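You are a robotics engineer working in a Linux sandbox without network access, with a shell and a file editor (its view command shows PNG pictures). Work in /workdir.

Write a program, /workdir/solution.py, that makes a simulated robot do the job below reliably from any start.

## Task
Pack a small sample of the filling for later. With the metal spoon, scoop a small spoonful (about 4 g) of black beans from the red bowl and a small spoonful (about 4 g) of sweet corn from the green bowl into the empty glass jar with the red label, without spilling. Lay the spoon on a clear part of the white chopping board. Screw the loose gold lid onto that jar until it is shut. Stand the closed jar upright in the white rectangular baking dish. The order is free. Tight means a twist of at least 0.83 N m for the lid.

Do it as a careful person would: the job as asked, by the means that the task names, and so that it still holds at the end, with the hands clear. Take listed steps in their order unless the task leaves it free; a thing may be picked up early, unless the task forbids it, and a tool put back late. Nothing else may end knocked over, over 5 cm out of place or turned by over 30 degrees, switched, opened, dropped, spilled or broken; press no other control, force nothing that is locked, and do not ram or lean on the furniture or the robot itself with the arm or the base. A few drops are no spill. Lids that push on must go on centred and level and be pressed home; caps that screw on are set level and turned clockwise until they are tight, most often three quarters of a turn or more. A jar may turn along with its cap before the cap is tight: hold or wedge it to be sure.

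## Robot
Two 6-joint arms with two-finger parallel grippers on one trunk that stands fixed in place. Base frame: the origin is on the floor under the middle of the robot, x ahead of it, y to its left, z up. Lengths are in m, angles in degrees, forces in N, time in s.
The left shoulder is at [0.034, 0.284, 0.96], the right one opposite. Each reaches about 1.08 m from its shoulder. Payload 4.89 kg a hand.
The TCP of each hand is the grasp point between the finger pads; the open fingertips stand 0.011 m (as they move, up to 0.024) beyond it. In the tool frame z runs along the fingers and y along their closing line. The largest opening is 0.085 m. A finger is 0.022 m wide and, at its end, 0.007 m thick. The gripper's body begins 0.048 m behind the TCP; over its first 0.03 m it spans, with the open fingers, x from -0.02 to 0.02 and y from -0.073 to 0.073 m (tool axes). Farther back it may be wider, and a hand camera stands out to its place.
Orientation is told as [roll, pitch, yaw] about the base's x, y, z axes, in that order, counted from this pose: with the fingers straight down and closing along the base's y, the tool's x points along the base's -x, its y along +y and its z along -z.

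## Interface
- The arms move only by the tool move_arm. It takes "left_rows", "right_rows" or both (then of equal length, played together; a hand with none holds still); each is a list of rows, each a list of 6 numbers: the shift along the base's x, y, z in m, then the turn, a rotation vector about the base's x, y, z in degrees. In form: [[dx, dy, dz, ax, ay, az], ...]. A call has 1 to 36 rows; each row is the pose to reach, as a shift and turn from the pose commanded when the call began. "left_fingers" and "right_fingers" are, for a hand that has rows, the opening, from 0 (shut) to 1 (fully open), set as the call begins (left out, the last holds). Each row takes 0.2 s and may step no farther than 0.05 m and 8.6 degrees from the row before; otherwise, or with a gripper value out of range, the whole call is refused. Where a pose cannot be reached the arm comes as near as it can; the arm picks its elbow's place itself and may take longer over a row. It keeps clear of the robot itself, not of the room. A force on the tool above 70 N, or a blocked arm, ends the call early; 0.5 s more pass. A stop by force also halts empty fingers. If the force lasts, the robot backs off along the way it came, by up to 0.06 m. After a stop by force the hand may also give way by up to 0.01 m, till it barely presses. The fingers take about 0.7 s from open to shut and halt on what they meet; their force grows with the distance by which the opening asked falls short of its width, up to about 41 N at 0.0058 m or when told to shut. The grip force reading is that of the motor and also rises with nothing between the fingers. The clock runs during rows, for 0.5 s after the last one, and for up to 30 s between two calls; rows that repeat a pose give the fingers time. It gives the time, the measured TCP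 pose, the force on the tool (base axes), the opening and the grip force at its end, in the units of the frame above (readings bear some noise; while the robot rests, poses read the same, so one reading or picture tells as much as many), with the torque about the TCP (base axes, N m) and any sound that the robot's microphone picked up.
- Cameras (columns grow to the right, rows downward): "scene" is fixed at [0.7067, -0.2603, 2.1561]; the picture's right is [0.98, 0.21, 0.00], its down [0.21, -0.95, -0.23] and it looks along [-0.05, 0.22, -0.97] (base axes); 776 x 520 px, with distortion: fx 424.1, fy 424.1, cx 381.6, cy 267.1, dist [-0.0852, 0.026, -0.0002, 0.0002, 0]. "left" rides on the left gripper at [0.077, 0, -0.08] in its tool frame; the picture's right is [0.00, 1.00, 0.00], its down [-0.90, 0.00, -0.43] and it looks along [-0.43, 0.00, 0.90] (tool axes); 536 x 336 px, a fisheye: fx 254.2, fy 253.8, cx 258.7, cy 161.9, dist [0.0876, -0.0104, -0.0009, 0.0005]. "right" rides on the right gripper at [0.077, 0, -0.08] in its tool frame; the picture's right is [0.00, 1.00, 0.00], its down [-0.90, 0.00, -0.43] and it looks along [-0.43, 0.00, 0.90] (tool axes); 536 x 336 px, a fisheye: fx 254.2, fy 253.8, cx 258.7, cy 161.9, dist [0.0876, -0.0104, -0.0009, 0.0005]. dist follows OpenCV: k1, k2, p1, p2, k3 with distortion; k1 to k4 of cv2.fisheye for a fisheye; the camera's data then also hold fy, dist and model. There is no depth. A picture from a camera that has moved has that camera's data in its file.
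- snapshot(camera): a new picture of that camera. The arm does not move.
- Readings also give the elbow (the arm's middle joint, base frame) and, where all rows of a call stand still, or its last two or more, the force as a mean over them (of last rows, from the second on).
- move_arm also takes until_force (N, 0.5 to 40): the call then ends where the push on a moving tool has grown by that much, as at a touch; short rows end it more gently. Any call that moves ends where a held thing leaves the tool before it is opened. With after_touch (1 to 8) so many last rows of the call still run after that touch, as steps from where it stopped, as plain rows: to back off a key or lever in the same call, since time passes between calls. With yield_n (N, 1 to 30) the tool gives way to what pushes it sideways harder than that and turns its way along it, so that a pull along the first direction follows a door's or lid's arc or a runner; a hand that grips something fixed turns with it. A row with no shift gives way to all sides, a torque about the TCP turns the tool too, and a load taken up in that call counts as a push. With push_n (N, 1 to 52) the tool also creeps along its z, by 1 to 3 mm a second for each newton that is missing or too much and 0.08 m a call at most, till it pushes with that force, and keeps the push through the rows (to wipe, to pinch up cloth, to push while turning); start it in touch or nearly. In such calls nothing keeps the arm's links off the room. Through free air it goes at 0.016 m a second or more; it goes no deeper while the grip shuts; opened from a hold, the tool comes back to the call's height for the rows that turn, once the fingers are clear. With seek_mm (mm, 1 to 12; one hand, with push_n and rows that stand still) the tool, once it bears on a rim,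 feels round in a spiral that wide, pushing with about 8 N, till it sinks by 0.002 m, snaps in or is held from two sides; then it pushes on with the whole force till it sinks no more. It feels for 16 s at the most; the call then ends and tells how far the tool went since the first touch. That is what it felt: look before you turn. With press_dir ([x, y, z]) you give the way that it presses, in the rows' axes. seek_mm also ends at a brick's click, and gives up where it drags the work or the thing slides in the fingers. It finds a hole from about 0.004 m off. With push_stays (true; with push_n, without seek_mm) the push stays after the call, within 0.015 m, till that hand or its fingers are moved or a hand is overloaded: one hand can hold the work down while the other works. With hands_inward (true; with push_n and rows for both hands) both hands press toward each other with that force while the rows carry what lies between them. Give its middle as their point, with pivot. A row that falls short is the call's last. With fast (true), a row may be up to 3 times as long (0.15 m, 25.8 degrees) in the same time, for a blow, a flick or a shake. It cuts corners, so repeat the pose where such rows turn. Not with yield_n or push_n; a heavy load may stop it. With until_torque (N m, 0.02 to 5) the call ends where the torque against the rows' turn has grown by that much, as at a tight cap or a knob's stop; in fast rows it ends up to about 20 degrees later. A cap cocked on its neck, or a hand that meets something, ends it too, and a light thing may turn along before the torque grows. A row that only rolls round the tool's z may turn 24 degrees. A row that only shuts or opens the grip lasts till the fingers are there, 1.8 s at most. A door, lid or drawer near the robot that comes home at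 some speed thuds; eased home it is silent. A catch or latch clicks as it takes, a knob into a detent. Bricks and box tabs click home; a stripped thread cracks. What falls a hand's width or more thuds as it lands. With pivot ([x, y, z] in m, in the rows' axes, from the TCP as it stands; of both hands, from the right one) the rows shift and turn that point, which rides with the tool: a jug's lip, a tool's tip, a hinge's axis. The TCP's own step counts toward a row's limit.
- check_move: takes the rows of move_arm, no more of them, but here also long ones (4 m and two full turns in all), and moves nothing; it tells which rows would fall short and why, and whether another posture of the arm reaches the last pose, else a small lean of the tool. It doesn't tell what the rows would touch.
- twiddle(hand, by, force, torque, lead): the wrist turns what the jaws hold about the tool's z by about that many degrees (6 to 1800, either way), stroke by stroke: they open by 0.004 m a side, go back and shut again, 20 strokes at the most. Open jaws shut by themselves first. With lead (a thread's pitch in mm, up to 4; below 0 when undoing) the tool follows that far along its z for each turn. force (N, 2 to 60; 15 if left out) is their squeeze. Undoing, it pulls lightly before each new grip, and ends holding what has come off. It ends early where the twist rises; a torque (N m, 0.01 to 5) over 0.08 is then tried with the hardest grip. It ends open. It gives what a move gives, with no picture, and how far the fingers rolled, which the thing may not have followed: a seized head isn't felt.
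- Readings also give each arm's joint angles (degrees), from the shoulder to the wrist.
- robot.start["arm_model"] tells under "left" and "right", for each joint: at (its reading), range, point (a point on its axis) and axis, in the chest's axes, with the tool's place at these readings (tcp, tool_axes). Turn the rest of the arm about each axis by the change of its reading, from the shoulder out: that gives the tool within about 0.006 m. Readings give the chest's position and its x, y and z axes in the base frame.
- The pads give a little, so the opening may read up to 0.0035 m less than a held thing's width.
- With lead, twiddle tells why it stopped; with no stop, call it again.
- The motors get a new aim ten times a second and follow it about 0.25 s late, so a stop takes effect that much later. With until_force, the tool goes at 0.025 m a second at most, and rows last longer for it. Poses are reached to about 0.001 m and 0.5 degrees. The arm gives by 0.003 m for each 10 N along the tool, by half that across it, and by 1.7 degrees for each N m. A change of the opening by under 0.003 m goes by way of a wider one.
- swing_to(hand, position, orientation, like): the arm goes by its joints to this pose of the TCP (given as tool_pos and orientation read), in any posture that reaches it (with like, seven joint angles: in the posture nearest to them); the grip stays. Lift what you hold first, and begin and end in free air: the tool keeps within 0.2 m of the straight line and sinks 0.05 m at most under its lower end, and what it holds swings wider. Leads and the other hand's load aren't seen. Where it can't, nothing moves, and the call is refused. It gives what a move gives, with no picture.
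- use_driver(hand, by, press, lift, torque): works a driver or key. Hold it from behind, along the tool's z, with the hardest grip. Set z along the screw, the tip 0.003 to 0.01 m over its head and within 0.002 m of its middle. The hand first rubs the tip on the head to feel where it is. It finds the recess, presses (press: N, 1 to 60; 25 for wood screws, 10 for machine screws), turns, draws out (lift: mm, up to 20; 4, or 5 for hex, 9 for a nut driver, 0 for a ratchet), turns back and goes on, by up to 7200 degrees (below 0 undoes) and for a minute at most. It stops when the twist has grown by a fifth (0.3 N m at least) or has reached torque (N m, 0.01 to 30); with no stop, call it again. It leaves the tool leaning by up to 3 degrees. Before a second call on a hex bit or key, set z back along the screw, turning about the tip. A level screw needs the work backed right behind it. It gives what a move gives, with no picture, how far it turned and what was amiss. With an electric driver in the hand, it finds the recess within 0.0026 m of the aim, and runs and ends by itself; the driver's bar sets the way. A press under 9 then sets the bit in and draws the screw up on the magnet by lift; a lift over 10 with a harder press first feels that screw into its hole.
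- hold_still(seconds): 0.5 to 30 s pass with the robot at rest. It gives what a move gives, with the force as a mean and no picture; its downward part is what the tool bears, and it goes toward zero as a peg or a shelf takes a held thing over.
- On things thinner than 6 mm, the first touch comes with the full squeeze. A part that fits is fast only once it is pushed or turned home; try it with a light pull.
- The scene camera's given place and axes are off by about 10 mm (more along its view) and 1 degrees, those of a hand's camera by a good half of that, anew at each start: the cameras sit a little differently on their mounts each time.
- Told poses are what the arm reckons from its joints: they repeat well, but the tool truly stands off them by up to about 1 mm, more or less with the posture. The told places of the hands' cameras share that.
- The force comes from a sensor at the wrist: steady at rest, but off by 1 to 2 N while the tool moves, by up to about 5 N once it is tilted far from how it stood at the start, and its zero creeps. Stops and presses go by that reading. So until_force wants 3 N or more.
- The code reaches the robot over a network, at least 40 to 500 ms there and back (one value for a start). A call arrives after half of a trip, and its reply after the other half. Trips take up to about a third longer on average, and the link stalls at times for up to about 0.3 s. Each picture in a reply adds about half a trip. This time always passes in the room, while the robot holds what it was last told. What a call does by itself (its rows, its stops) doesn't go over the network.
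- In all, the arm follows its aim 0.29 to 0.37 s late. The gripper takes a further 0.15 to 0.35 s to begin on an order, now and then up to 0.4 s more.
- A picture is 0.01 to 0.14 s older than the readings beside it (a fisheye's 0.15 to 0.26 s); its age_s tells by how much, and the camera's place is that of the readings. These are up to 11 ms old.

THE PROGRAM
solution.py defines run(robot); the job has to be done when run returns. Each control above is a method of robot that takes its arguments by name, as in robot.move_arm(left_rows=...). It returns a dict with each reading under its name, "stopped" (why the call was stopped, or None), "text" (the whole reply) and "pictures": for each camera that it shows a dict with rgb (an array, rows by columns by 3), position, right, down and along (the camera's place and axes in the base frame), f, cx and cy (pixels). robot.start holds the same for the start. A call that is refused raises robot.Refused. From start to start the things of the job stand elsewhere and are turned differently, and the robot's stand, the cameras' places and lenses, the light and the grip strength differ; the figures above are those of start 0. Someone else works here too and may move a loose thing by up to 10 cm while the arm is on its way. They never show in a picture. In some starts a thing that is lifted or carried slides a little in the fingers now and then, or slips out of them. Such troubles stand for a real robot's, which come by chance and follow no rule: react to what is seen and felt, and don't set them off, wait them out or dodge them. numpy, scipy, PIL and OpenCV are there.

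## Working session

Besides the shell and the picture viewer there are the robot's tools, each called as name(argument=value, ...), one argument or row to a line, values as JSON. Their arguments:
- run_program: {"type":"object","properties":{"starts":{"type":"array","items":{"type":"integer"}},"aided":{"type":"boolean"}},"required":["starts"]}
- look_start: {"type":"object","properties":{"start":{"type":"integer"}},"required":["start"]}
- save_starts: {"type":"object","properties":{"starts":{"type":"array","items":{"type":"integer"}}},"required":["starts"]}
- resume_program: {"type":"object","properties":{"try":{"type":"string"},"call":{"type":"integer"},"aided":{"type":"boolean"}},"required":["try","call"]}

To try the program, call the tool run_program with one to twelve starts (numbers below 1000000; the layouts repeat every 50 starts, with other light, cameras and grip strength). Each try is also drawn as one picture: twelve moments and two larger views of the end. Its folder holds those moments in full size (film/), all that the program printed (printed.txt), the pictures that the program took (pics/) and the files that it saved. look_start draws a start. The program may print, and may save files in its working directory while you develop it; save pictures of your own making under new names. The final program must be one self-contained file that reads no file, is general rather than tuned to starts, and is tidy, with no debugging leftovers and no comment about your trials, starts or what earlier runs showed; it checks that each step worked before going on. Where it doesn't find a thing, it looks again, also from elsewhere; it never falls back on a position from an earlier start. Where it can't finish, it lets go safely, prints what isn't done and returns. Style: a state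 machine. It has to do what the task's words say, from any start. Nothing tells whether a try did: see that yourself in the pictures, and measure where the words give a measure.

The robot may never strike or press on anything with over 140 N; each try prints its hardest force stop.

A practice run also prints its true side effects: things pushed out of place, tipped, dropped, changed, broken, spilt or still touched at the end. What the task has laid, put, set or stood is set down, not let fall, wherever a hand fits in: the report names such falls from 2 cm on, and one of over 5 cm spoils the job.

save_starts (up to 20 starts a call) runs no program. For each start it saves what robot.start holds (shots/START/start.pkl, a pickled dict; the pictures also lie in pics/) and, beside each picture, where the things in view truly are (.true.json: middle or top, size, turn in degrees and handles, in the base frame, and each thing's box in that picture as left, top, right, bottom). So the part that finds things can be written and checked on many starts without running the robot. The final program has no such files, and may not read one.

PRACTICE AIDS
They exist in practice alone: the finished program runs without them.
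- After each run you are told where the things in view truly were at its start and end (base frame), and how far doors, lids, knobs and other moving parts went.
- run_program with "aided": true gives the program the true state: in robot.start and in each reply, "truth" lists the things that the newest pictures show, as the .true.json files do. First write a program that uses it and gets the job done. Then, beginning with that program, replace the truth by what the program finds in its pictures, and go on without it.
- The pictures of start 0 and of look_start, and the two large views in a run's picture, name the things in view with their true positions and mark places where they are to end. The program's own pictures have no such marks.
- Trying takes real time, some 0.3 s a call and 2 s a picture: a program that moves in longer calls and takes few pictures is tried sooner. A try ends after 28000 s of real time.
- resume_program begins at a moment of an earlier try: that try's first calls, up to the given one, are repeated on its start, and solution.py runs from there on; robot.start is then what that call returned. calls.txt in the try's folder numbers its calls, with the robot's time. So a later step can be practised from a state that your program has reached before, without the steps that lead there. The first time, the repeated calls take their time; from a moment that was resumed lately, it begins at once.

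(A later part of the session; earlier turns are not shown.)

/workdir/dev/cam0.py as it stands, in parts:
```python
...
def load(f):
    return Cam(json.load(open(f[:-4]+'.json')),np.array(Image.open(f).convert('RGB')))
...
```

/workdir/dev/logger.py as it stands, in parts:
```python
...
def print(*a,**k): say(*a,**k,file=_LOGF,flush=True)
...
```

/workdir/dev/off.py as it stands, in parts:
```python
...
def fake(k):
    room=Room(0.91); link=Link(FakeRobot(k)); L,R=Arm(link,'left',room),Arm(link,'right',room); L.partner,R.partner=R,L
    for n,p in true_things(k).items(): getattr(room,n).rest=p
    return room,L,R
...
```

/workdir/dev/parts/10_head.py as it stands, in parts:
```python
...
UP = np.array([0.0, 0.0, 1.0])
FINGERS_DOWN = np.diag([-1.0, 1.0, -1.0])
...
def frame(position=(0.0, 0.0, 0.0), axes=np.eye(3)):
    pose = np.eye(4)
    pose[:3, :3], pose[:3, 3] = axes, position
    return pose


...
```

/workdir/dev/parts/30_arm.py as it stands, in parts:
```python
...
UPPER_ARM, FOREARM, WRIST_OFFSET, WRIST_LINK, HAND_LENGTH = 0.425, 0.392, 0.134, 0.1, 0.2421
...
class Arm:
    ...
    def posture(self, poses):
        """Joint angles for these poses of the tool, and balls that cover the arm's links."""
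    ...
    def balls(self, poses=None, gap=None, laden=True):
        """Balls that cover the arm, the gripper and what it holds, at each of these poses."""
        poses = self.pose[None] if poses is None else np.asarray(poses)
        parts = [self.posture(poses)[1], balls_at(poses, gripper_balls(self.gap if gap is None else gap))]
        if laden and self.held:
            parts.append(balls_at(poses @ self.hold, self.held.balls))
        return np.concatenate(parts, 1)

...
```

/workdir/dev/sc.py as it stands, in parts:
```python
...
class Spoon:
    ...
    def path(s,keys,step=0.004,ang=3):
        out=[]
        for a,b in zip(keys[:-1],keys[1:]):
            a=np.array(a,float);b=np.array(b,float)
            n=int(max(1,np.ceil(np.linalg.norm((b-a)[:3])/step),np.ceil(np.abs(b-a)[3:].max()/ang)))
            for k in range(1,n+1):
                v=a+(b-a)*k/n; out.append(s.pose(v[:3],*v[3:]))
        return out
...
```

View /tmp/a.png

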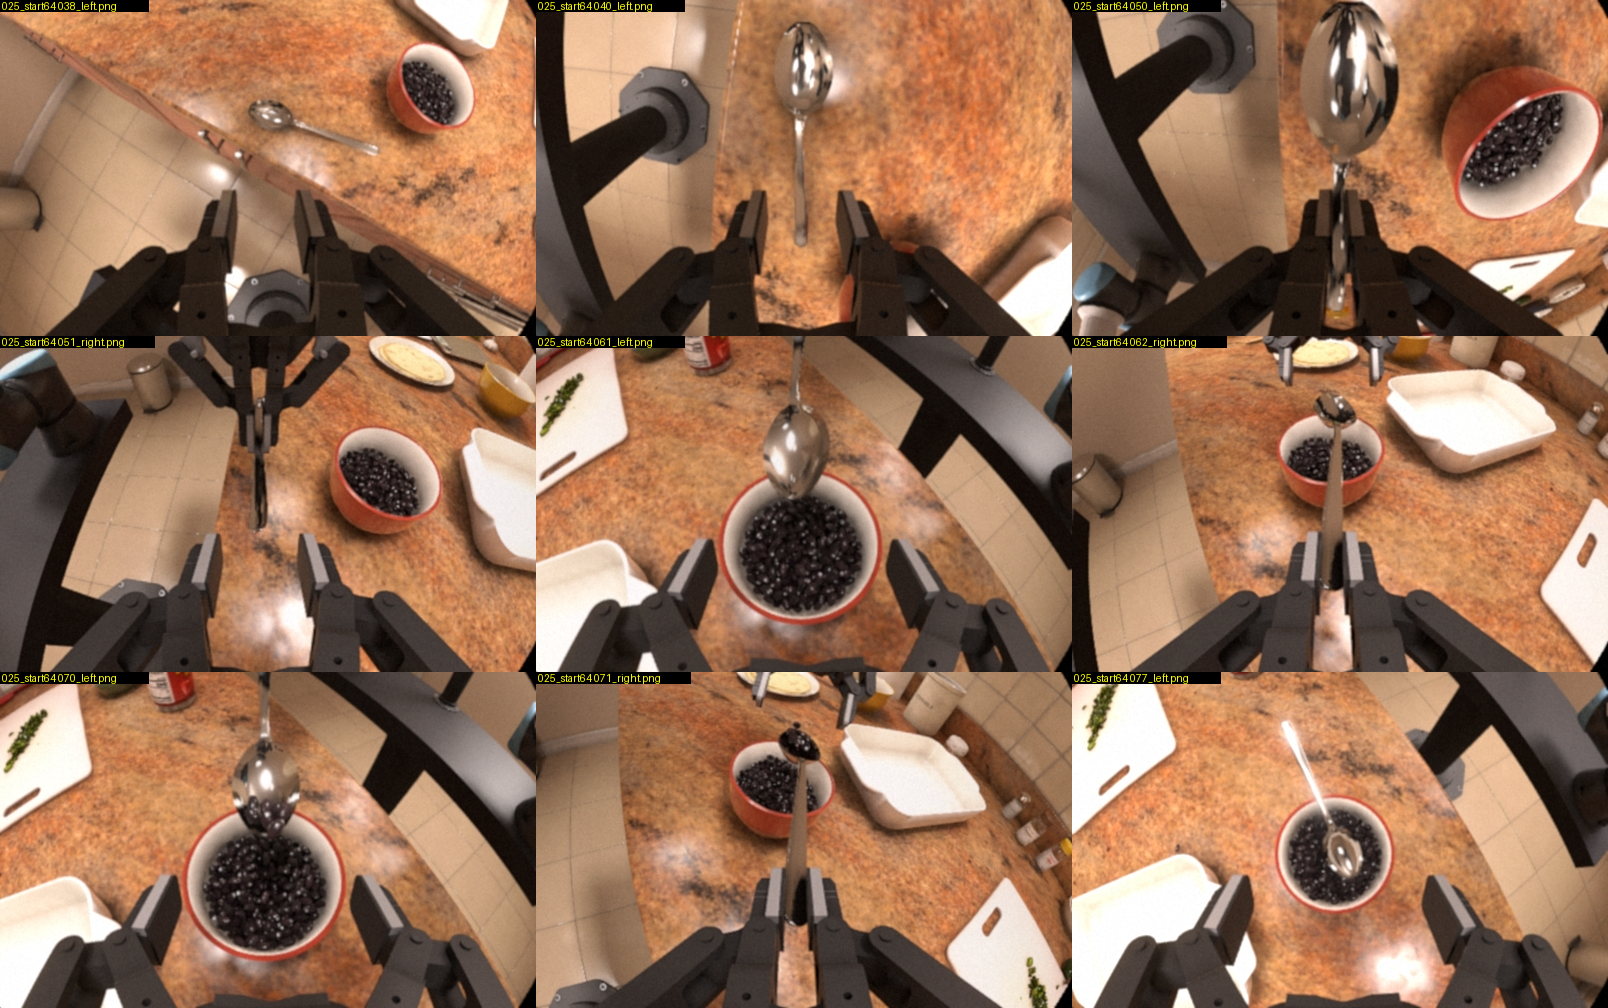

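```bash
cd /workdir; for d in runs/02[2345]_*; do echo -n "$d: "; grep -A3 "== pass_spoon" $d/log.txt | grep refit | sed -E 's/ +/ /g; s/views \[[^]]*\] //' | cut -c1-90 | tr '\n' ';'; echo; done; cut -c1-170 runs/025_start110/log.txt | awk '/== lay_spoon/{p=1} p' | head -42; grep -B2 -A8 "not squarely" runs/025_start69/log.txt | cut -c1-150; awk '$3=="pick_spoon"' runs/025_start69/trace.txt | head -6 | sed -E 's/ +/ /g' | cut -c1-220
```

```text
runs/022_start55: 
runs/023_start105:  76 refit spoon 0.82 shift [-0.5 -0.1 0.2] turn [ 6. 0.7 -0.2] err [ 1.6 -1.1 -0.1];
runs/023_start51:  78 refit spoon 0.79 shift [ 0.2 -0.5 -1. ] turn [7.5 3. 0.2] err [ 2. 0.7 -1.1];
runs/023_start53:  93 refit spoon 0.64 shift [-1.3 -2.6 -0.7] turn [-6. -0.7 -1.5] err [ 1.4 0.6 -1.5];
runs/023_start55:  72 refit spoon 0.95 shift [ 0.2 0.3 -2. ] turn [ 0. -1.2 1.6] err [ 1.2 1.6 -2.2];
runs/023_start56:  130 refit spoon 1.03 shift [ 0.5 -2.6 -0.3] turn [-6. 0.3 -0.8] err [ 1.8 0.2 -0.8];
runs/023_start59:  79 refit spoon 0.64 shift [-1.7 -0.1 -2.4] turn [ 3. -0.7 0.4] err [ 1.1 0.3 -1.8];
runs/024_start58:  77 refit spoon 0.65 shift [ 0.7 -0.7 -1.5] turn [-1.5 -1.6 -0.2] err [ 0.6 1.7 -2.6];
runs/024_start60:  97 refit spoon 0.50 shift [-0.7 -1.5 -0.4] turn [-3. -0.3 -1.2] err [ 1.7 0.7 -1.1];
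runs/024_start61:  74 refit spoon 0.95 shift [ 0.1 -0.7 -2.4] turn [-6. -1.1 -2.1] err [-0. 0.3 -2.1];
runs/024_start64: 
runs/025_start110:  84 refit spoon 0.94 shift [ 0. -0.4 -4.1] turn [ 4.5 -2.7 1.3] ; 103 refit spoon 0.81 shift [1. 0.5 1. ] turn [-4.5 1.4 -0.3] ; 299 refit spoon 0.95 shift [ 0.5 -2.1 -1.4] turn [-9. -0.4 -0.2] ;
runs/025_start58:  74 refit spoon 0.65 shift [ 0.9 0.2 -1.8] turn [ 7.5 -1.6 0.5] ; 105 refit spoon 0.57 shift [-1.5 -0.1 0.8] turn [-18. 0.7 0.2] ;
runs/025_start64:  101 refit spoon 0.57 shift [-1.9 -4.2 -2. ] turn [-30. 3.7 -1. ] ; 121 refit spoon 0.83 shift [ 1.8 0.6 -3. ] turn [16.5 -5.2 0.4] ;
runs/025_start69:  86 refit spoon 0.85 shift [-0.4 2.3 -5.8] turn [13.6 4.2 0.4] ; 106 refit spoon 0.84 shift [1.1 1.9 0.6] turn [-3. -0.5 1.5] ;
== lay_spoon t=219 call=84
  222 locate board True views [39] best 1.13 rest 1.13 1.13 0.77 [ 0.9597 -0.2511] 92 
  236 locate board True views [40] best 1.13 rest 1.13 1.13 0.81 [ 0.9595 -0.2514] 92 
  236 refit spoon 1.08 views [40, 41] shift [-0.1 -0.3  0.3] turn [0.  0.3 0.3] 
  243 stop [move_arm] stopped in row 16 (right hand): the force on the tool changed by as mu L [ 0.8562 -0.073   1.1381] [-0.2  0.5  1.1] R [ 0.8606 -0.3124  0.944 ] [ 1.
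lay_spoon: the spoon has left the right hand
== recover t=243 call=93
  248 locate spoon True views [42] best 1.04 rest 1.04 1.01 0.60 [ 0.8837 -0.224 ] 72 
== pick_spoon t=248 call=97
== shift_spoon t=248 call=97
  252 locate spoon True views [43] best 0.92 rest 0.91 0.91 0.62 [ 0.8839 -0.2238] 71 
  271 stop [move_arm] stopped in row 11 (right hand): the force on the tool changed by as mu L [0.3902 0.4797 1.239 ] [ 0.2 -0.2  0.3] R [ 0.7505 -0.0001  0.9354] [-0.5 -
== pick_spoon t=274 call=108
  285 locate spoon True views [44] best 1.13 rest 1.12 1.12 0.58 [ 0.7527 -0.0004] 110 
== pass_spoon t=293 call=115
  299 refit spoon 0.95 views [45, 46] shift [ 0.5 -2.1 -1.4] turn [-9.  -0.4 -0.2] 
== lay_spoon t=308 call=123
  314 locate board True views [47] best 1.10 rest 1.10 1.10 0.75 [ 0.9595 -0.2511] 92 
  328 locate board True views [48] best 1.08 rest 1.08 1.08 0.81 [ 0.96   -0.2514] 92 
  328 refit spoon 1.06 views [48, 49] shift [-1.  -0.1  0.9] turn [4.5 0.5 0.4] 
  342 locate spoon True views [50, 51] best 1.14 rest 1.14 0.86 0.54 [ 0.8821 -0.2264] 78 
== hold_jar t=342 call=138
== move_jar t=342 call=138
  354 own view 52 0.74 off [0. 0. 0.] 
  356 own view 53 0.74 off [0. 0. 0.] 
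  368 stop [move_arm] stopped in row 10 (left hand): the force on the tool changed by as muc L [0.5968 0.1773 0.9992] [-1.1  0.3 -0.9] R [ 0.3898 -0.4804  1.239 ] [ 1.3 -
  377 locate jar True views [54] best 1.21 rest 1.21 1.21 0.50 [0.5999 0.1755] 0 
== hold_jar t=377 call=153
  384 own view 55 0.94 off [ 0.  -1.   1.5] 
  386 own view 56 0.92 off [0. 0. 0.] 
== pick_lid t=391 call=159
  395 locate lid True views [57] best 1.15 rest 1.15 1.15 0.15 [ 0.6    -0.3005] 0 
== set_lid t=403 call=165
  414 stop [move_arm] stopped in row 9 (right hand): the force on the tool changed by as muc L [0.5964 0.1731 0.9985] [-4.4 -0.7  0.6] R [0.6    0.1739 1.0818] [ 2.2  0.8
  push: lid at 0.0074 [3.3, -6.2, 8.3] [-0.14, -0.2, 0.02] [-2.3  1.7]
  push: lid at 0.0079 [5.0, -6.3, 6.4] [-0.15, -0.08, 0.06] [-1.8  1.6]
  push: lid at 0.0086 [4.7, -6.8, 4.7] [-0.06, -0.11, 0.08] [-1.5  0.8]
  push: lid at 0.0090 [2.4, -8.1, 5.0] [-0.05, -0.12, 0.0] [-1.9 -0.6]
  push: lid at 0.0096 [-0.1, -8.1, 7.0] [-0.27, 0.06, 0.04] [-2.7  0.3]
== tighten t=440 call=173
  447 SHORT right miss [-2.  4. -2.] at [0.5953, 0.1801, 1.079] [0.7, 0.2, 0.2] q [38.5, 45.9, 0.0, 34.6, 80.7, 89.3, 38.3] ["right joints allow a turn about the tool's z
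  rolled 61.0 3 gaps 0.0753 0.074
== pick_spoon t=36 call=18
  54 locate spoon True views [10] best 1.29 rest 1.29 1.29 0.55 [0.6986 0.3498] 108 
pick_spoon: the spoon is not squarely between the fingers
== recover t=61 call=23
  66 locate spoon True views [11] best 1.12 rest 1.12 0.75 0.71 [0.6177 0.3359] 108 
== pick_spoon t=66 call=27
  70 locate spoon True views [12] best 0.90 rest 0.90 0.90 0.49 [0.6184 0.3356] 109 
== pass_spoon t=78 call=33
  86 refit spoon 0.85 views [13, 14] shift [-0.4  2.3 -5.8] turn [13.6  4.2  0.4] 
== scoop t=96 call=41
  106 refit spoon 0.84 views [15, 16] shift [1.1 1.9 0.6] turn [-3.  -0.5  1.5] 
19 54.4 pick_spoon left 7 row [ 0.0776 0.1107 -0.1652 -18.0353 -1.1035 27.0295] {'left_fingers': 0.4235294117647058} -> [0.6979, 0.3514, 1.005] [0.0, 0.2, -72.7] F [1.0, -0.1, 0.2] [0.01, 0.14, 0.03] gap 0.0365 0.0 
21 57.0 pick_spoon left 4 row [ 0.0007 -0.0016 -0.0395 -0.1905 -0.061 0.8875] {} -> [0.6988, 0.3493, 0.9656] [-0.1, 0.2, -71.9] F [0.5, -0.2, -0.2] [0.03, 0.09, 0.03] gap 0.0365 0.1 
22 59.1 pick_spoon left 6 row [-0.0002 0.0005 -0.0301 -0.1589 -0.1573 0.0873] {'until_force': 7} -> [0.6985, 0.3491, 0.9356] [0.3, -0.1, -71.9] F [1.1, -0.5, -0.1] [0.07, 0.17, 0.03] gap 0.0365 0.2 
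23 60.7 pick_spoon left 1 row [0. 0. 0. 0. 0. 0.] {'left_fingers': 0.0} -> [0.6984, 0.3491, 0.9356] [0.3, -0.1, -71.9] F [0.7, -0.4, 0.2] [0.04, 0.11, 0.03] gap 0.0 30.9 
28 69.6 pick_spoon left 7 row [ -0.0807 0.1188 -0.1234 -34.3303 -5.2749 17.0358] {'left_fingers': 0.4235294117647058} -> [0.6177, 0.3356, 1.0049] [-0.1, 0.4, -72.4] F [0.9, 0.1, -0.1] [-0.02, 0.14, 0.04] gap 0.036 0.1 
30 72.2 pick_spoon left 4 row [ 0.0007 -0. -0.0394 -0.3489 -0.2198 1.1496] {} -> [0.618, 0.3356, 0.9654] [-0.2, 0.0, -71.0] F [0.2, -0.4, 0.9] [0.06, 0.04, 0.03] gap 0.036 0.0 
```

```bash
cd /workdir; cat dev/loads.py; python3 dev/loads.py runs/025_start58 runs/025_start69 runs/025_start110
```

```text
import sys; sys.path.insert(0,'/workdir/dev')
exec(open('/workdir/dev/off.py').read())
ims=[]
for d in sys.argv[1:]:
    vs,log=loadrun(d)
    for v in vs:
        if v.hand=='left' and v.tag.startswith('load') and 'spoon' in v.log:
            P=v.log['spoon']; f=v.tag.split()[1]; ch,m=load_mask(P,v,f); im=v.sample(placed(P,ch.points(0.013)))[0].astype(np.uint8)
            im=cv2.resize(im,None,fx=1.5,fy=1.5); cs,_=cv2.findContours(cv2.resize(m.astype(np.uint8),None,fx=1.5,fy=1.5),cv2.RETR_LIST,cv2.CHAIN_APPROX_NONE); cv2.drawContours(im,cs,-1,(0,255,255),1)
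            cv2.putText(im,'%s %.0f %d'%(d.split('start')[1],1000*float(v.tag.split()[2]),m.sum()/4),(2,14),0,0.5,(0,255,0),1); ims.append(im)
        if v.hand=='left' and v.tag=='in jar':
            ims.append(plane(v,spot(v.log['belief']['jar'])+0.008*UP,(1,0,0),(0,-1,0),158,218,0.00048))
save(tile(ims,10))
```

View /tmp/a.png

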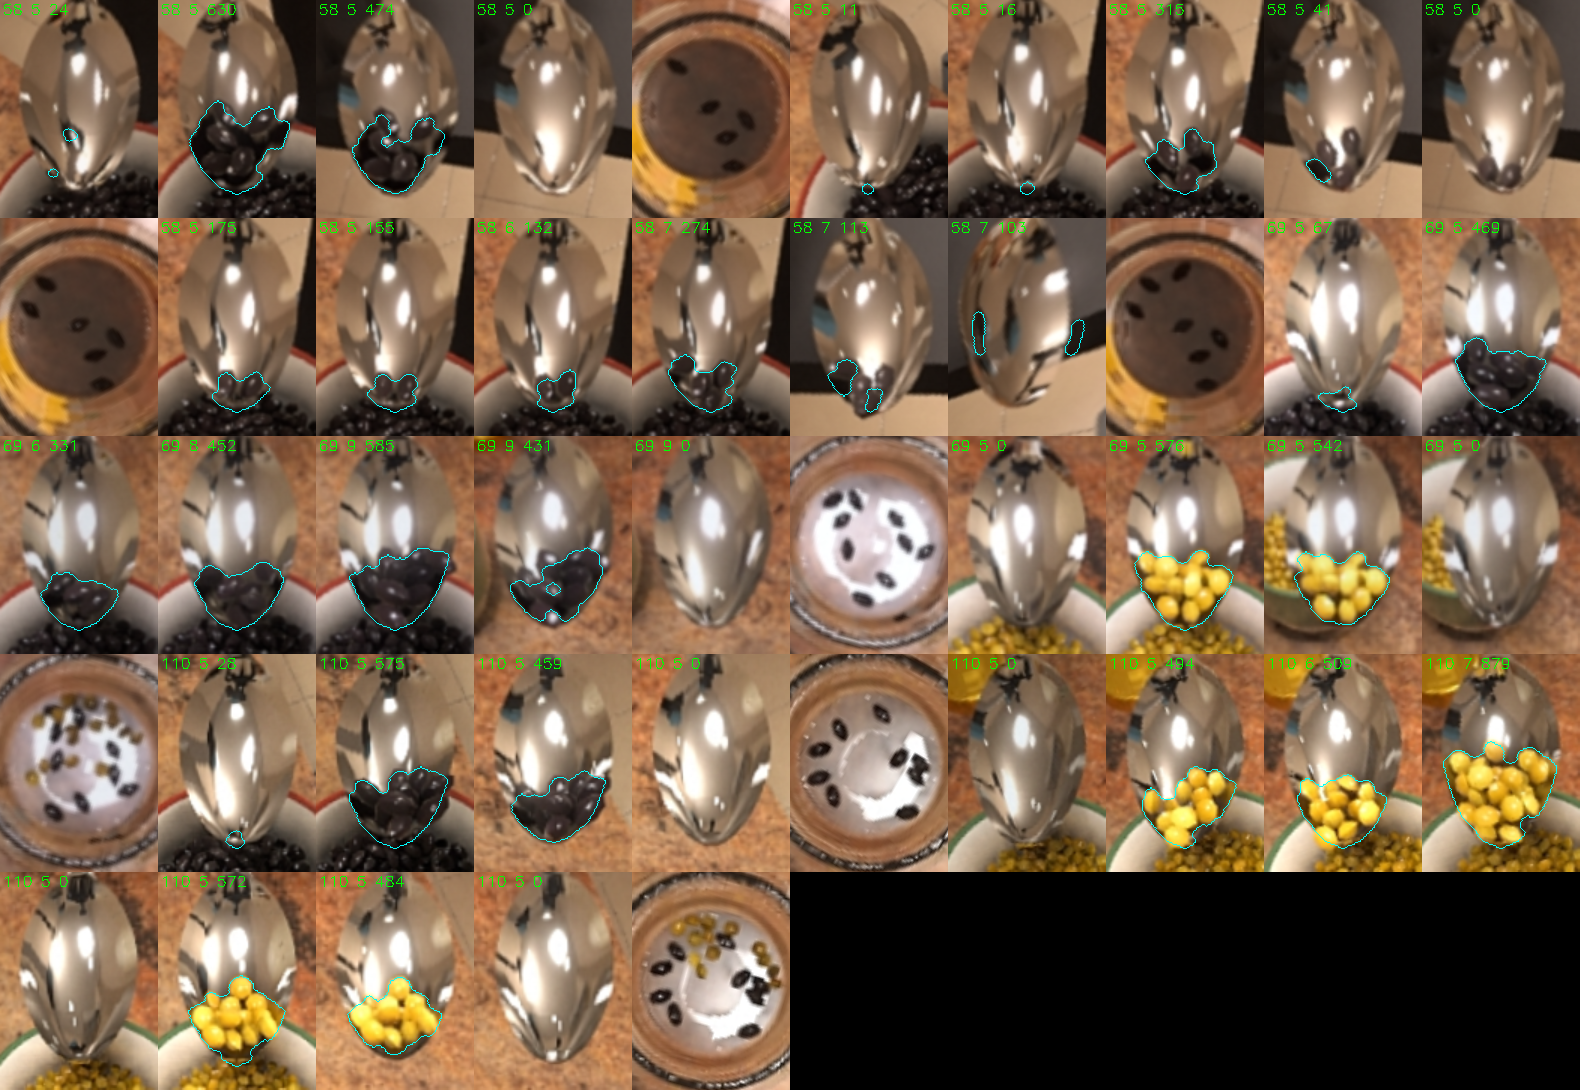

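```bash
cd /workdir; grep -E "refit|^==" runs/025_start58/log.txt | sed -E 's/ +/ /g' | cut -c1-100 | head -40; awk '$3=="lay_spoon"' runs/025_start110/trace.txt | sed -E 's/ +/ /g' | cut -c1-260 | sed -n 3,7p;  awk '$3=="lay_spoon"' runs/025_start69/trace.txt | sed -E 's/ +/ /g' | cut -c1-260 | sed -n 5,8p
```

```text
== survey t=0 call=0
== pick_spoon t=38 call=18
== pass_spoon t=66 call=24
 74 refit spoon 0.65 views [11, 12] shift [ 0.9 0.2 -1.8] turn [ 7.5 -1.6 0.5] 
== scoop t=85 call=32
 105 refit spoon 0.57 views [13, 14] shift [-1.5 -0.1 0.8] turn [-18. 0.7 0.2] 
 115 refit spoon 0.91 views [15, 16] shift [ 0.6 -0.7 -1.1] turn [-0. -0.6 0.6] 
== pour t=115 call=42
 128 refit spoon 0.89 views [17, 18] shift [-2.5 0.3 1. ] turn [ 0. 0.8 -0.9] 
 140 refit spoon 0.74 views [19, 20] shift [ 1.5 0.7 -0.5] turn [ 3. -1.1 0.3] 
== scoop t=145 call=52
 155 refit spoon 0.83 views [22, 23] shift [ 1. -1.1 0.6] turn [-3. 1.8 0.1] 
== recover t=161 call=57
== scoop t=165 call=60
 170 refit spoon 0.80 views [24, 25] shift [ 1.5 0.7 -1.5] turn [-3. -0.8 -0.1] 
 180 refit spoon 0.86 views [26, 27] shift [-1. 0. 0.5] turn [1.5 0.3 0. ] 
== pour t=180 call=67
 192 refit spoon 0.89 views [28, 29] shift [-1.5 -0.4 0.7] turn [-3. 0.6 0.3] 
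 204 refit spoon 0.53 views [30, 31] shift [ 0. 0. -0.8] turn [-0. -0.4 -0.6] 
== scoop t=210 call=77
 219 refit spoon 0.83 views [33, 34] shift [ 2. 0.3 -0.5] turn [-3. 0. 0.5] 
 229 refit spoon 0.46 views [35, 36] shift [ 0.5 -0.3 -0. ] turn [-1.5 -0.7 -0. ] 
 239 refit spoon 0.82 views [37, 38] shift [-0.5 -0.2 0.2] turn [-4.5 0.6 0.1] 
 248 refit spoon 0.49 views [39, 40] shift [ 0.5 0.6 -0.5] turn [-1.5 -0. -0. ] 
== pour t=248 call=90
 260 refit spoon 0.86 views [41, 42] shift [-3. -0.4 0.6] turn [1.5 0.8 0.1] 
 272 refit spoon 0.45 views [43, 44] shift [ 2.6 -2.3 0.5] turn [-52.5 -1. -0.2] 
== scoop t=277 call=100
== move_jar t=277 call=100
== recover t=287 call=101
== scoop t=287 call=101
== move_jar t=287 call=101
== recover t=320 call=102
== scoop t=320 call=102
== move_jar t=320 call=102
== recover t=354 call=103
== scoop t=354 call=103
== move_jar t=354 call=103
== recover t=387 call=104
== scoop t=387 call=104
88 231.1 lay_spoon right 11 row [ 0.2882 -0.27 -0.0892 -14.0549 4.4633 7.4174] {} -> [0.8604, -0.3144, 1.0268] [-21.0, 52.8, -125.1] F [2.0, -2.2, 1.7] [-0.15, 0.26, 0.26] gap 0.0119 41.7 
89 235.8 lay_spoon left 19 row [ 0.4666 -0.5532 -0.1008 0.2377 -0.0486 14.7465] {} -> [0.8563, -0.0731, 1.1378] [0.1, 46.7, 119.9] F [0.0, 0.6, 0.6] [0.01, 0.02, -0.04] gap 0.0853 0.0 
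92 239.3 lay_spoon right 4 row [ 0.001 0.0046 -0.0211 -7.72 1.7144 0.0256] {} -> [0.8617, -0.309, 1.006] [-16.5, 45.0, -121.5] F [2.0, -2.2, 1.2] [-0.02, 0.26, 0.26] gap 0.0119 41.7 
93 243.2 lay_spoon right 16 row [-0.0008 -0.0026 -0.0676 0.4205 -0.089 -0.0749] {'until_force': 8} -> [0.8606, -0.3124, 0.944] [-17.0, 45.8, -121.9] F [1.9, -2.0, 3.1] [0.08, 0.23, 0.25] gap 0.0024 35.4 stopped in row 16 (right hand): the force on the tool cha
124 314.4 lay_spoon left 30 row [ 0.2648 -0.1313 0.0364 32.8696 -71.7021 -122.9179] {} -> [0.8131, -0.106, 1.1376] [-0.1, 47.1, 135.0] F [-0.2, 0.2, 0.9] [0.05, 0.07, -0.03] gap 0.0853 0.1 
110 286.4 lay_spoon right 4 row [-0.0001 0.0017 -0.0391 -1.2303 -2.7478 1.8864] {} -> [0.8641, -0.3217, 0.9976] [0.7, 54.1, -102.6] F [0.0, -0.3, 0.1] [-0.02, 0.02, 0.04] gap 0.012 42.8 
111 289.6 lay_spoon right 12 row [-0.0004 -0.0028 -0.0455 0.3085 0.0813 -0.3119] {'until_force': 8} -> [0.8636, -0.3247, 0.9533] [0.4, 55.3, -103.4] F [1.0, -0.8, 3.0] [0.35, -0.03, 0.06] gap 0.0125 43.8 
112 291.0 lay_spoon right 1 row [0. 0. 0. 0. 0. 0.] {'right_fingers': 0.47058823529411764} -> [0.8636, -0.3244, 0.9523] [0.2, 54.8, -103.5] F [0.4, -0.2, 0.5] [0.02, 0.03, 0.08] gap 0.04 0.1 
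113 292.7 lay_spoon right 5 row [-0.0097 -0.0397 0.0288 -0. 0. -0. ] {} -> [0.854, -0.3648, 0.9814] [0.3, 54.8, -103.6] F [0.6, -0.1, 0.4] [0.02, 0.07, 0.1] gap 0.04 0.1 
```

View /workdir/runs/025_start58/film.png

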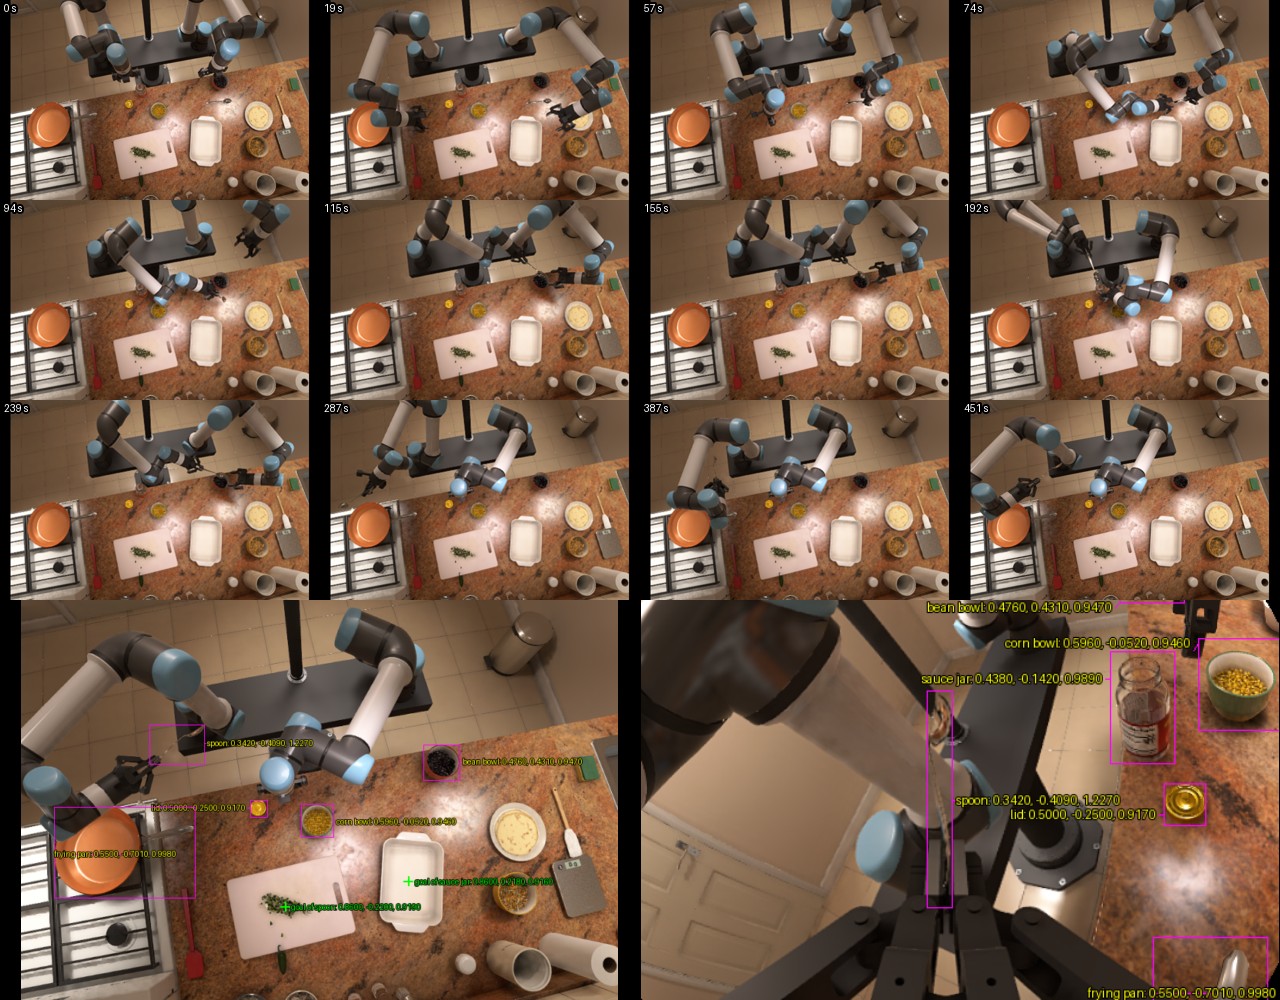

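```bash
cd /workdir; cat > /tmp/t60.py <<'E'
import sys; sys.path.insert(0,'/workdir/dev')
exec(open('/workdir/dev/off.py').read())
for d in sorted(glob.glob('runs/0[12]*')):
    f=glob.glob(d+'/**/log.pkl',recursive=True)
    if not f: continue
    log=pickle.load(open(f[0],'rb')); out=[]
    for e in log['views']:
        if e['hand']=='right' and 'spoon' in e:
            h='left' if e['left']['held']=='spoon' else 'right'
            if h=='left':
                M=np.linalg.inv(e['left']['pose'])@e['spoon']; out.append('L%+.0f'%np.degrees(np.arcsin(M[1,2])))
            else:
                M=np.linalg.inv(e['right']['pose'])@e['spoon']; out.append('%+.0f'%np.degrees(np.arcsin(M[1,2])))
    if out: print(d[5:],' '.join(out))
log=pickle.load(open('runs/024_start60/log.pkl','rb'))
print([t for t in log['views'][12]['truth'] if t['name']=='spoon'])
E
python3 /tmp/t60.py; for r in 025_start58 025_start110 025_start69; do grep " right " runs/$r/trace.txt | grep -oE "gap 0.0[01][0-9]* [0-9.]+" | awk '{printf "%s/%s ", $2*1000,$3}' | cut -c1-600; echo; done
```

```text
014_start50 L+0 -0 -0 -0 -0 -0 -0 -0 -0 -0 -0 -0 -0
014_start51 L-0 -0 -0 -0 -0 -0 -0 -0 -0 -0 -0 -0 -0
015_start52 L-0 +0 +0 +0 +0 +0 +0 +0 +0 +0 +0 +0 +0
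017_start57 L+0 +0
017_start58 L+0 +0
017_start60 L+0 -0
017_start63 L-0 -0
020_start51 L-6 +2 +3
020_start52 L+3 +3 +3
021_start54 L+3 -1 -1 -1 -4 -3 -3 -1 -1 +0
021_start55 L-3 +3 +4 +1 +1 +1 -0 -0 +1 +1
021_start57 L-6 +5 +6 +5 +2 +3 +3 +5 +2 +2 +3
021_start63 L-0 -2 +3 +1 +4 +1 -0 +3 -2 -0
023_start105 L+6 -3
023_start51 L+8 -7
023_start53 L-6 +4
023_start55 L+0 -0
023_start56 L-6 +5
023_start59 L+3 -3
024_start58 L-2
024_start60 L-3 +6 +3 +6 +4 +3 +6 +4 +6 +6 +6 +6 +4 +6 +6 +6 +4
024_start61 L-6 +5 +3 +2 +2 +3 +0 +3 +3 +2
025_start110 L+5 -4 -9 -6 -6 -6 -6 -6 -6 -13 -12 -13 -13 -13 L-9 +5
025_start58 L+7 -18 -18 -18 -15 -18 -21 -19 -22 -22 -25 -27 -31 -33 -31 -84
025_start64 L-30 +17 +17 +23
025_start69 L+14 -3 +0 +0 +0 +0 +0 -3 +3 +0 +0 -3 +0
[{'name': 'spoon', 'centre': [0.549, 0.101, 1.019], 'size': [0.189, 0.039, 0.018], 'yaw': 94.0, 'tilt': 16, 'foot_top_z': [0.984, 1.054], 'handles': [[0.551, 0.075, 1.025]]}]
11.9/37.0 11.9/37.2 11.9/37.0 11.9/36.9 11.9/37.0 11.9/36.1 11.9/36.7 11.9/36.3 11.9/36.2 11.9/36.7 11.9/37.0 11.9/36.6 11.9/36.9 11.9/36.6 11.9/36.6 11.9/36.7 11.6/37.3 11.6/36.6 11.1/36.1 11.1/37.1 11.1/37.3 3.2/31.9 3.2/31.9 3.2/32.0 3.2/32.5 3.2/31.9 3.2/31.9 3.2/32.0 3.2/32.3 

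11.9/42.0 11.9/41.6 11.9/41.6 11.9/42.0 11.9/41.7 11.9/41.7 11.9/42.0 11.9/41.4 11.9/41.6 11.9/42.0 11.9/41.6 11.9/41.5 11.9/41.9 11.9/41.6 11.9/42.0 11.9/41.4 11.9/41.7 11.9/41.7 2.4/35.4 7.6/41.1 7.6/40.9 7.6/41.8 7.6/41.6 12.4/41.8 12.4/41.5 12.4/41.9 11.9/41.8 

12.5/42.8 12.5/43.0 12.5/42.9 12.5/42.6 12.5/43.0 12.5/43.0 12.5/42.7 12.5/42.7 12.5/42.8 12.5/43.2 12.5/42.8 12/42.9 12/42.7 12/42.9 12/42.7 12/42.7 12/42.1 12/42.8 12.5/43.8 
```

```bash
cd /workdir; cat > /tmp/t61.py <<'E'
import sys; sys.path.insert(0,'/workdir/dev')
exec(open('/workdir/dev/off.py').read())
room,L,R=fake(8)
log=pickle.load(open('runs/025_start58/log.pkl','rb'))
print(log['arm_model']['left'])
def P(p,o): return frame(p,Rotation.from_euler('xyz',o,True).as_matrix()@FINGERS_DOWN)
for pl,pr in ((P([0.488,0.4718,1.0513],[-0.2,51.9,59.8]),P([0.3602,0.3333,1.0973],[-14.9,29.0,-159.5])),(P([0.4677,0.4789,1.051],[0.5,52.2,80.2]),P([0.3645,0.3384,1.0994],[-13.7,25.4,-158.8])),(P([0.4943,0.4647,1.0512],[-0.1,51.9,60.1]),P([0.3844,0.2741,1.0634],[-34.4,58.1,-153.2]))):
    a,b=L.balls([pl])[0],R.balls([pr],gap=0.012)[0]
    d=np.linalg.norm(a[:,None,:3]-b[None,:,:3],axis=2)-a[:,None,3]-b[None,:,3]
    i,j=np.unravel_index(d.argmin(),d.shape); print(d.min().round(3),i,j,a[i],b[j],L.posture(pl[None])[0].round(),R.posture(pr[None])[0].round())
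    # whole upper arm and shoulder
    q=np.radians(L.posture(pl[None])[0][0]); ahead=np.array([np.cos(q[0]),-np.sin(q[0]),0]); inward=np.cross(ahead,UP); el=L.base+UPPER_ARM*(np.sin(q[1])*ahead+np.cos(q[1])*UP)
    for nm,A,B in(('upper',L.base+0.138*inward,el+0.138*inward),('shoulder',L.base,L.base+0.138*inward)):
        pts=np.linspace(A,B,20); d=np.linalg.norm(pts[:,None]-b[None,:,:3],axis=2)-b[None,:,3]; i,j=np.unravel_index(d.argmin(),d.shape); print('   ',nm,d.min().round(3),i,j)
E
python3 /tmp/t61.py; grep -h "would meet\|out of reach" runs/*/log.txt | sed -E 's/.*\(row [0-9]+: ([^;)]*).*/\1/' | sort | uniq -c
```

```text
{'at': [4.26, -3.79, 0.0, 79.46, 75.61, 90.03, 4.25], 'range': [[-170.0, 170.0], [-95.0, 112.0], [0.0, 0.0], [2.0, 164.0], [-66.0, 273.0], [-170.0, 170.0], [-175.0, 175.0]], 'point': [[0.06, 0.42, 0.0], [0.0498, 0.2824, 0.0], [0.0498, 0.2824, 0.0], [0.0315, 0.4151, 0.4241], [0.4103, 0.3869, 0.5211], [0.4008, 0.2602, 0.5211], [0.5004, 0.2529, 0.421]], 'axis': [[0.0, 0.0, -1.0], [0.0743, 0.9972, 0.0], [0.0, 0.0, 0.0], [0.0743, 0.9972, 0.0], [-0.0743, -0.9972, 0.0], [0.9972, -0.0743, -0.0011], [0.001, -0.0007, 1.0]], 'slides': [False, False, False, False, False, False, False], 'tcp': [0.5003, 0.253, 0.2789], 'tool_axes': [[-1.0, 0.0001, 0.001], [0.0001, 1.0, 0.0007], [-0.001, 0.0007, -1.0]]}
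0.024 18 0 [0.2332 0.361  1.3719 0.07  ] [0.282  0.2464 1.3098 0.045 ] [[-36.  14.  90.  55.  71.  15.]] [[  61.   29.   73.  134.   96. -146.]]
    upper 0.089 16 0
    shoulder 0.226 19 37
0.031 18 0 [0.1964 0.3438 1.3828 0.07  ] [0.2978 0.2599 1.319  0.045 ] [[-45.   6. 101.  60.  63.  24.]] [[  60.   31.   68.  127.   94. -145.]]
    upper 0.099 16 0
    shoulder 0.229 19 37
0.099 22 30 [0.1835 0.3385 1.1656 0.06  ] [0.3226 0.24   1.1073 0.021 ] [[-35.  15.  89.  55.  71.  16.]] [[  51.   27.  104.  195.   76. -167.]]
    upper 0.154 8 30
    shoulder 0.223 19 30
      7 joint 3 at its end (1 is at the shoulder
      3 the arm would meet the other arm
```

```bash
cd /workdir; grep -l check_move dev/*.py; grep -rh -i "fall short\|would reach\|reachable" runs/*/printed.txt | cut -c1-400 | sort | uniq -c | sort -rn | head -8; ls runs | head -40 | tr '\n' ' '
```

```text
      1 {'stopped': None, 'text': 'left hand would fall short: row 1 (row 1: joint 3 at its end (1 is at the shoulder); short by 0.614 m and 0.0 degrees; no clear posture reaches the last pose from here)', 'left hand would fall short': 'row 1 (row 1: joint 3 at its end (1 is at the shoulder); short by 0.614 m and 0.0 degrees; no clear posture reaches the last pose from here)', 'truth': [{'name': 'spoon', 
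      1 0.055 left hand would fall short: row 1 (row 1: the arm would meet the robot's body; short by 0.055 m and 0.0 degrees; no clear posture reaches the last pose from here; it does with the tool turned by [-10.0, 5.0, -10.0] degrees about the base axes)
002_start3 003_start12 004_start17 005_start15 005_start17 006_start17 007_start17 008_start13 009_start17 010_start3 012_start50 012_start52 013_start51 013_start54 013_start55 013_start57 013_start58 013_start60 013_start62 013_start66 013_start68 013_start69 014_start50 014_start51 015_start52 015_start53 016_start50 016_start60 017_start57 017_start58 017_start60 017_start63 018_start63 019_start0 020_start51 020_start52 021_start54 021_start55 021_start57 021_start63 
```

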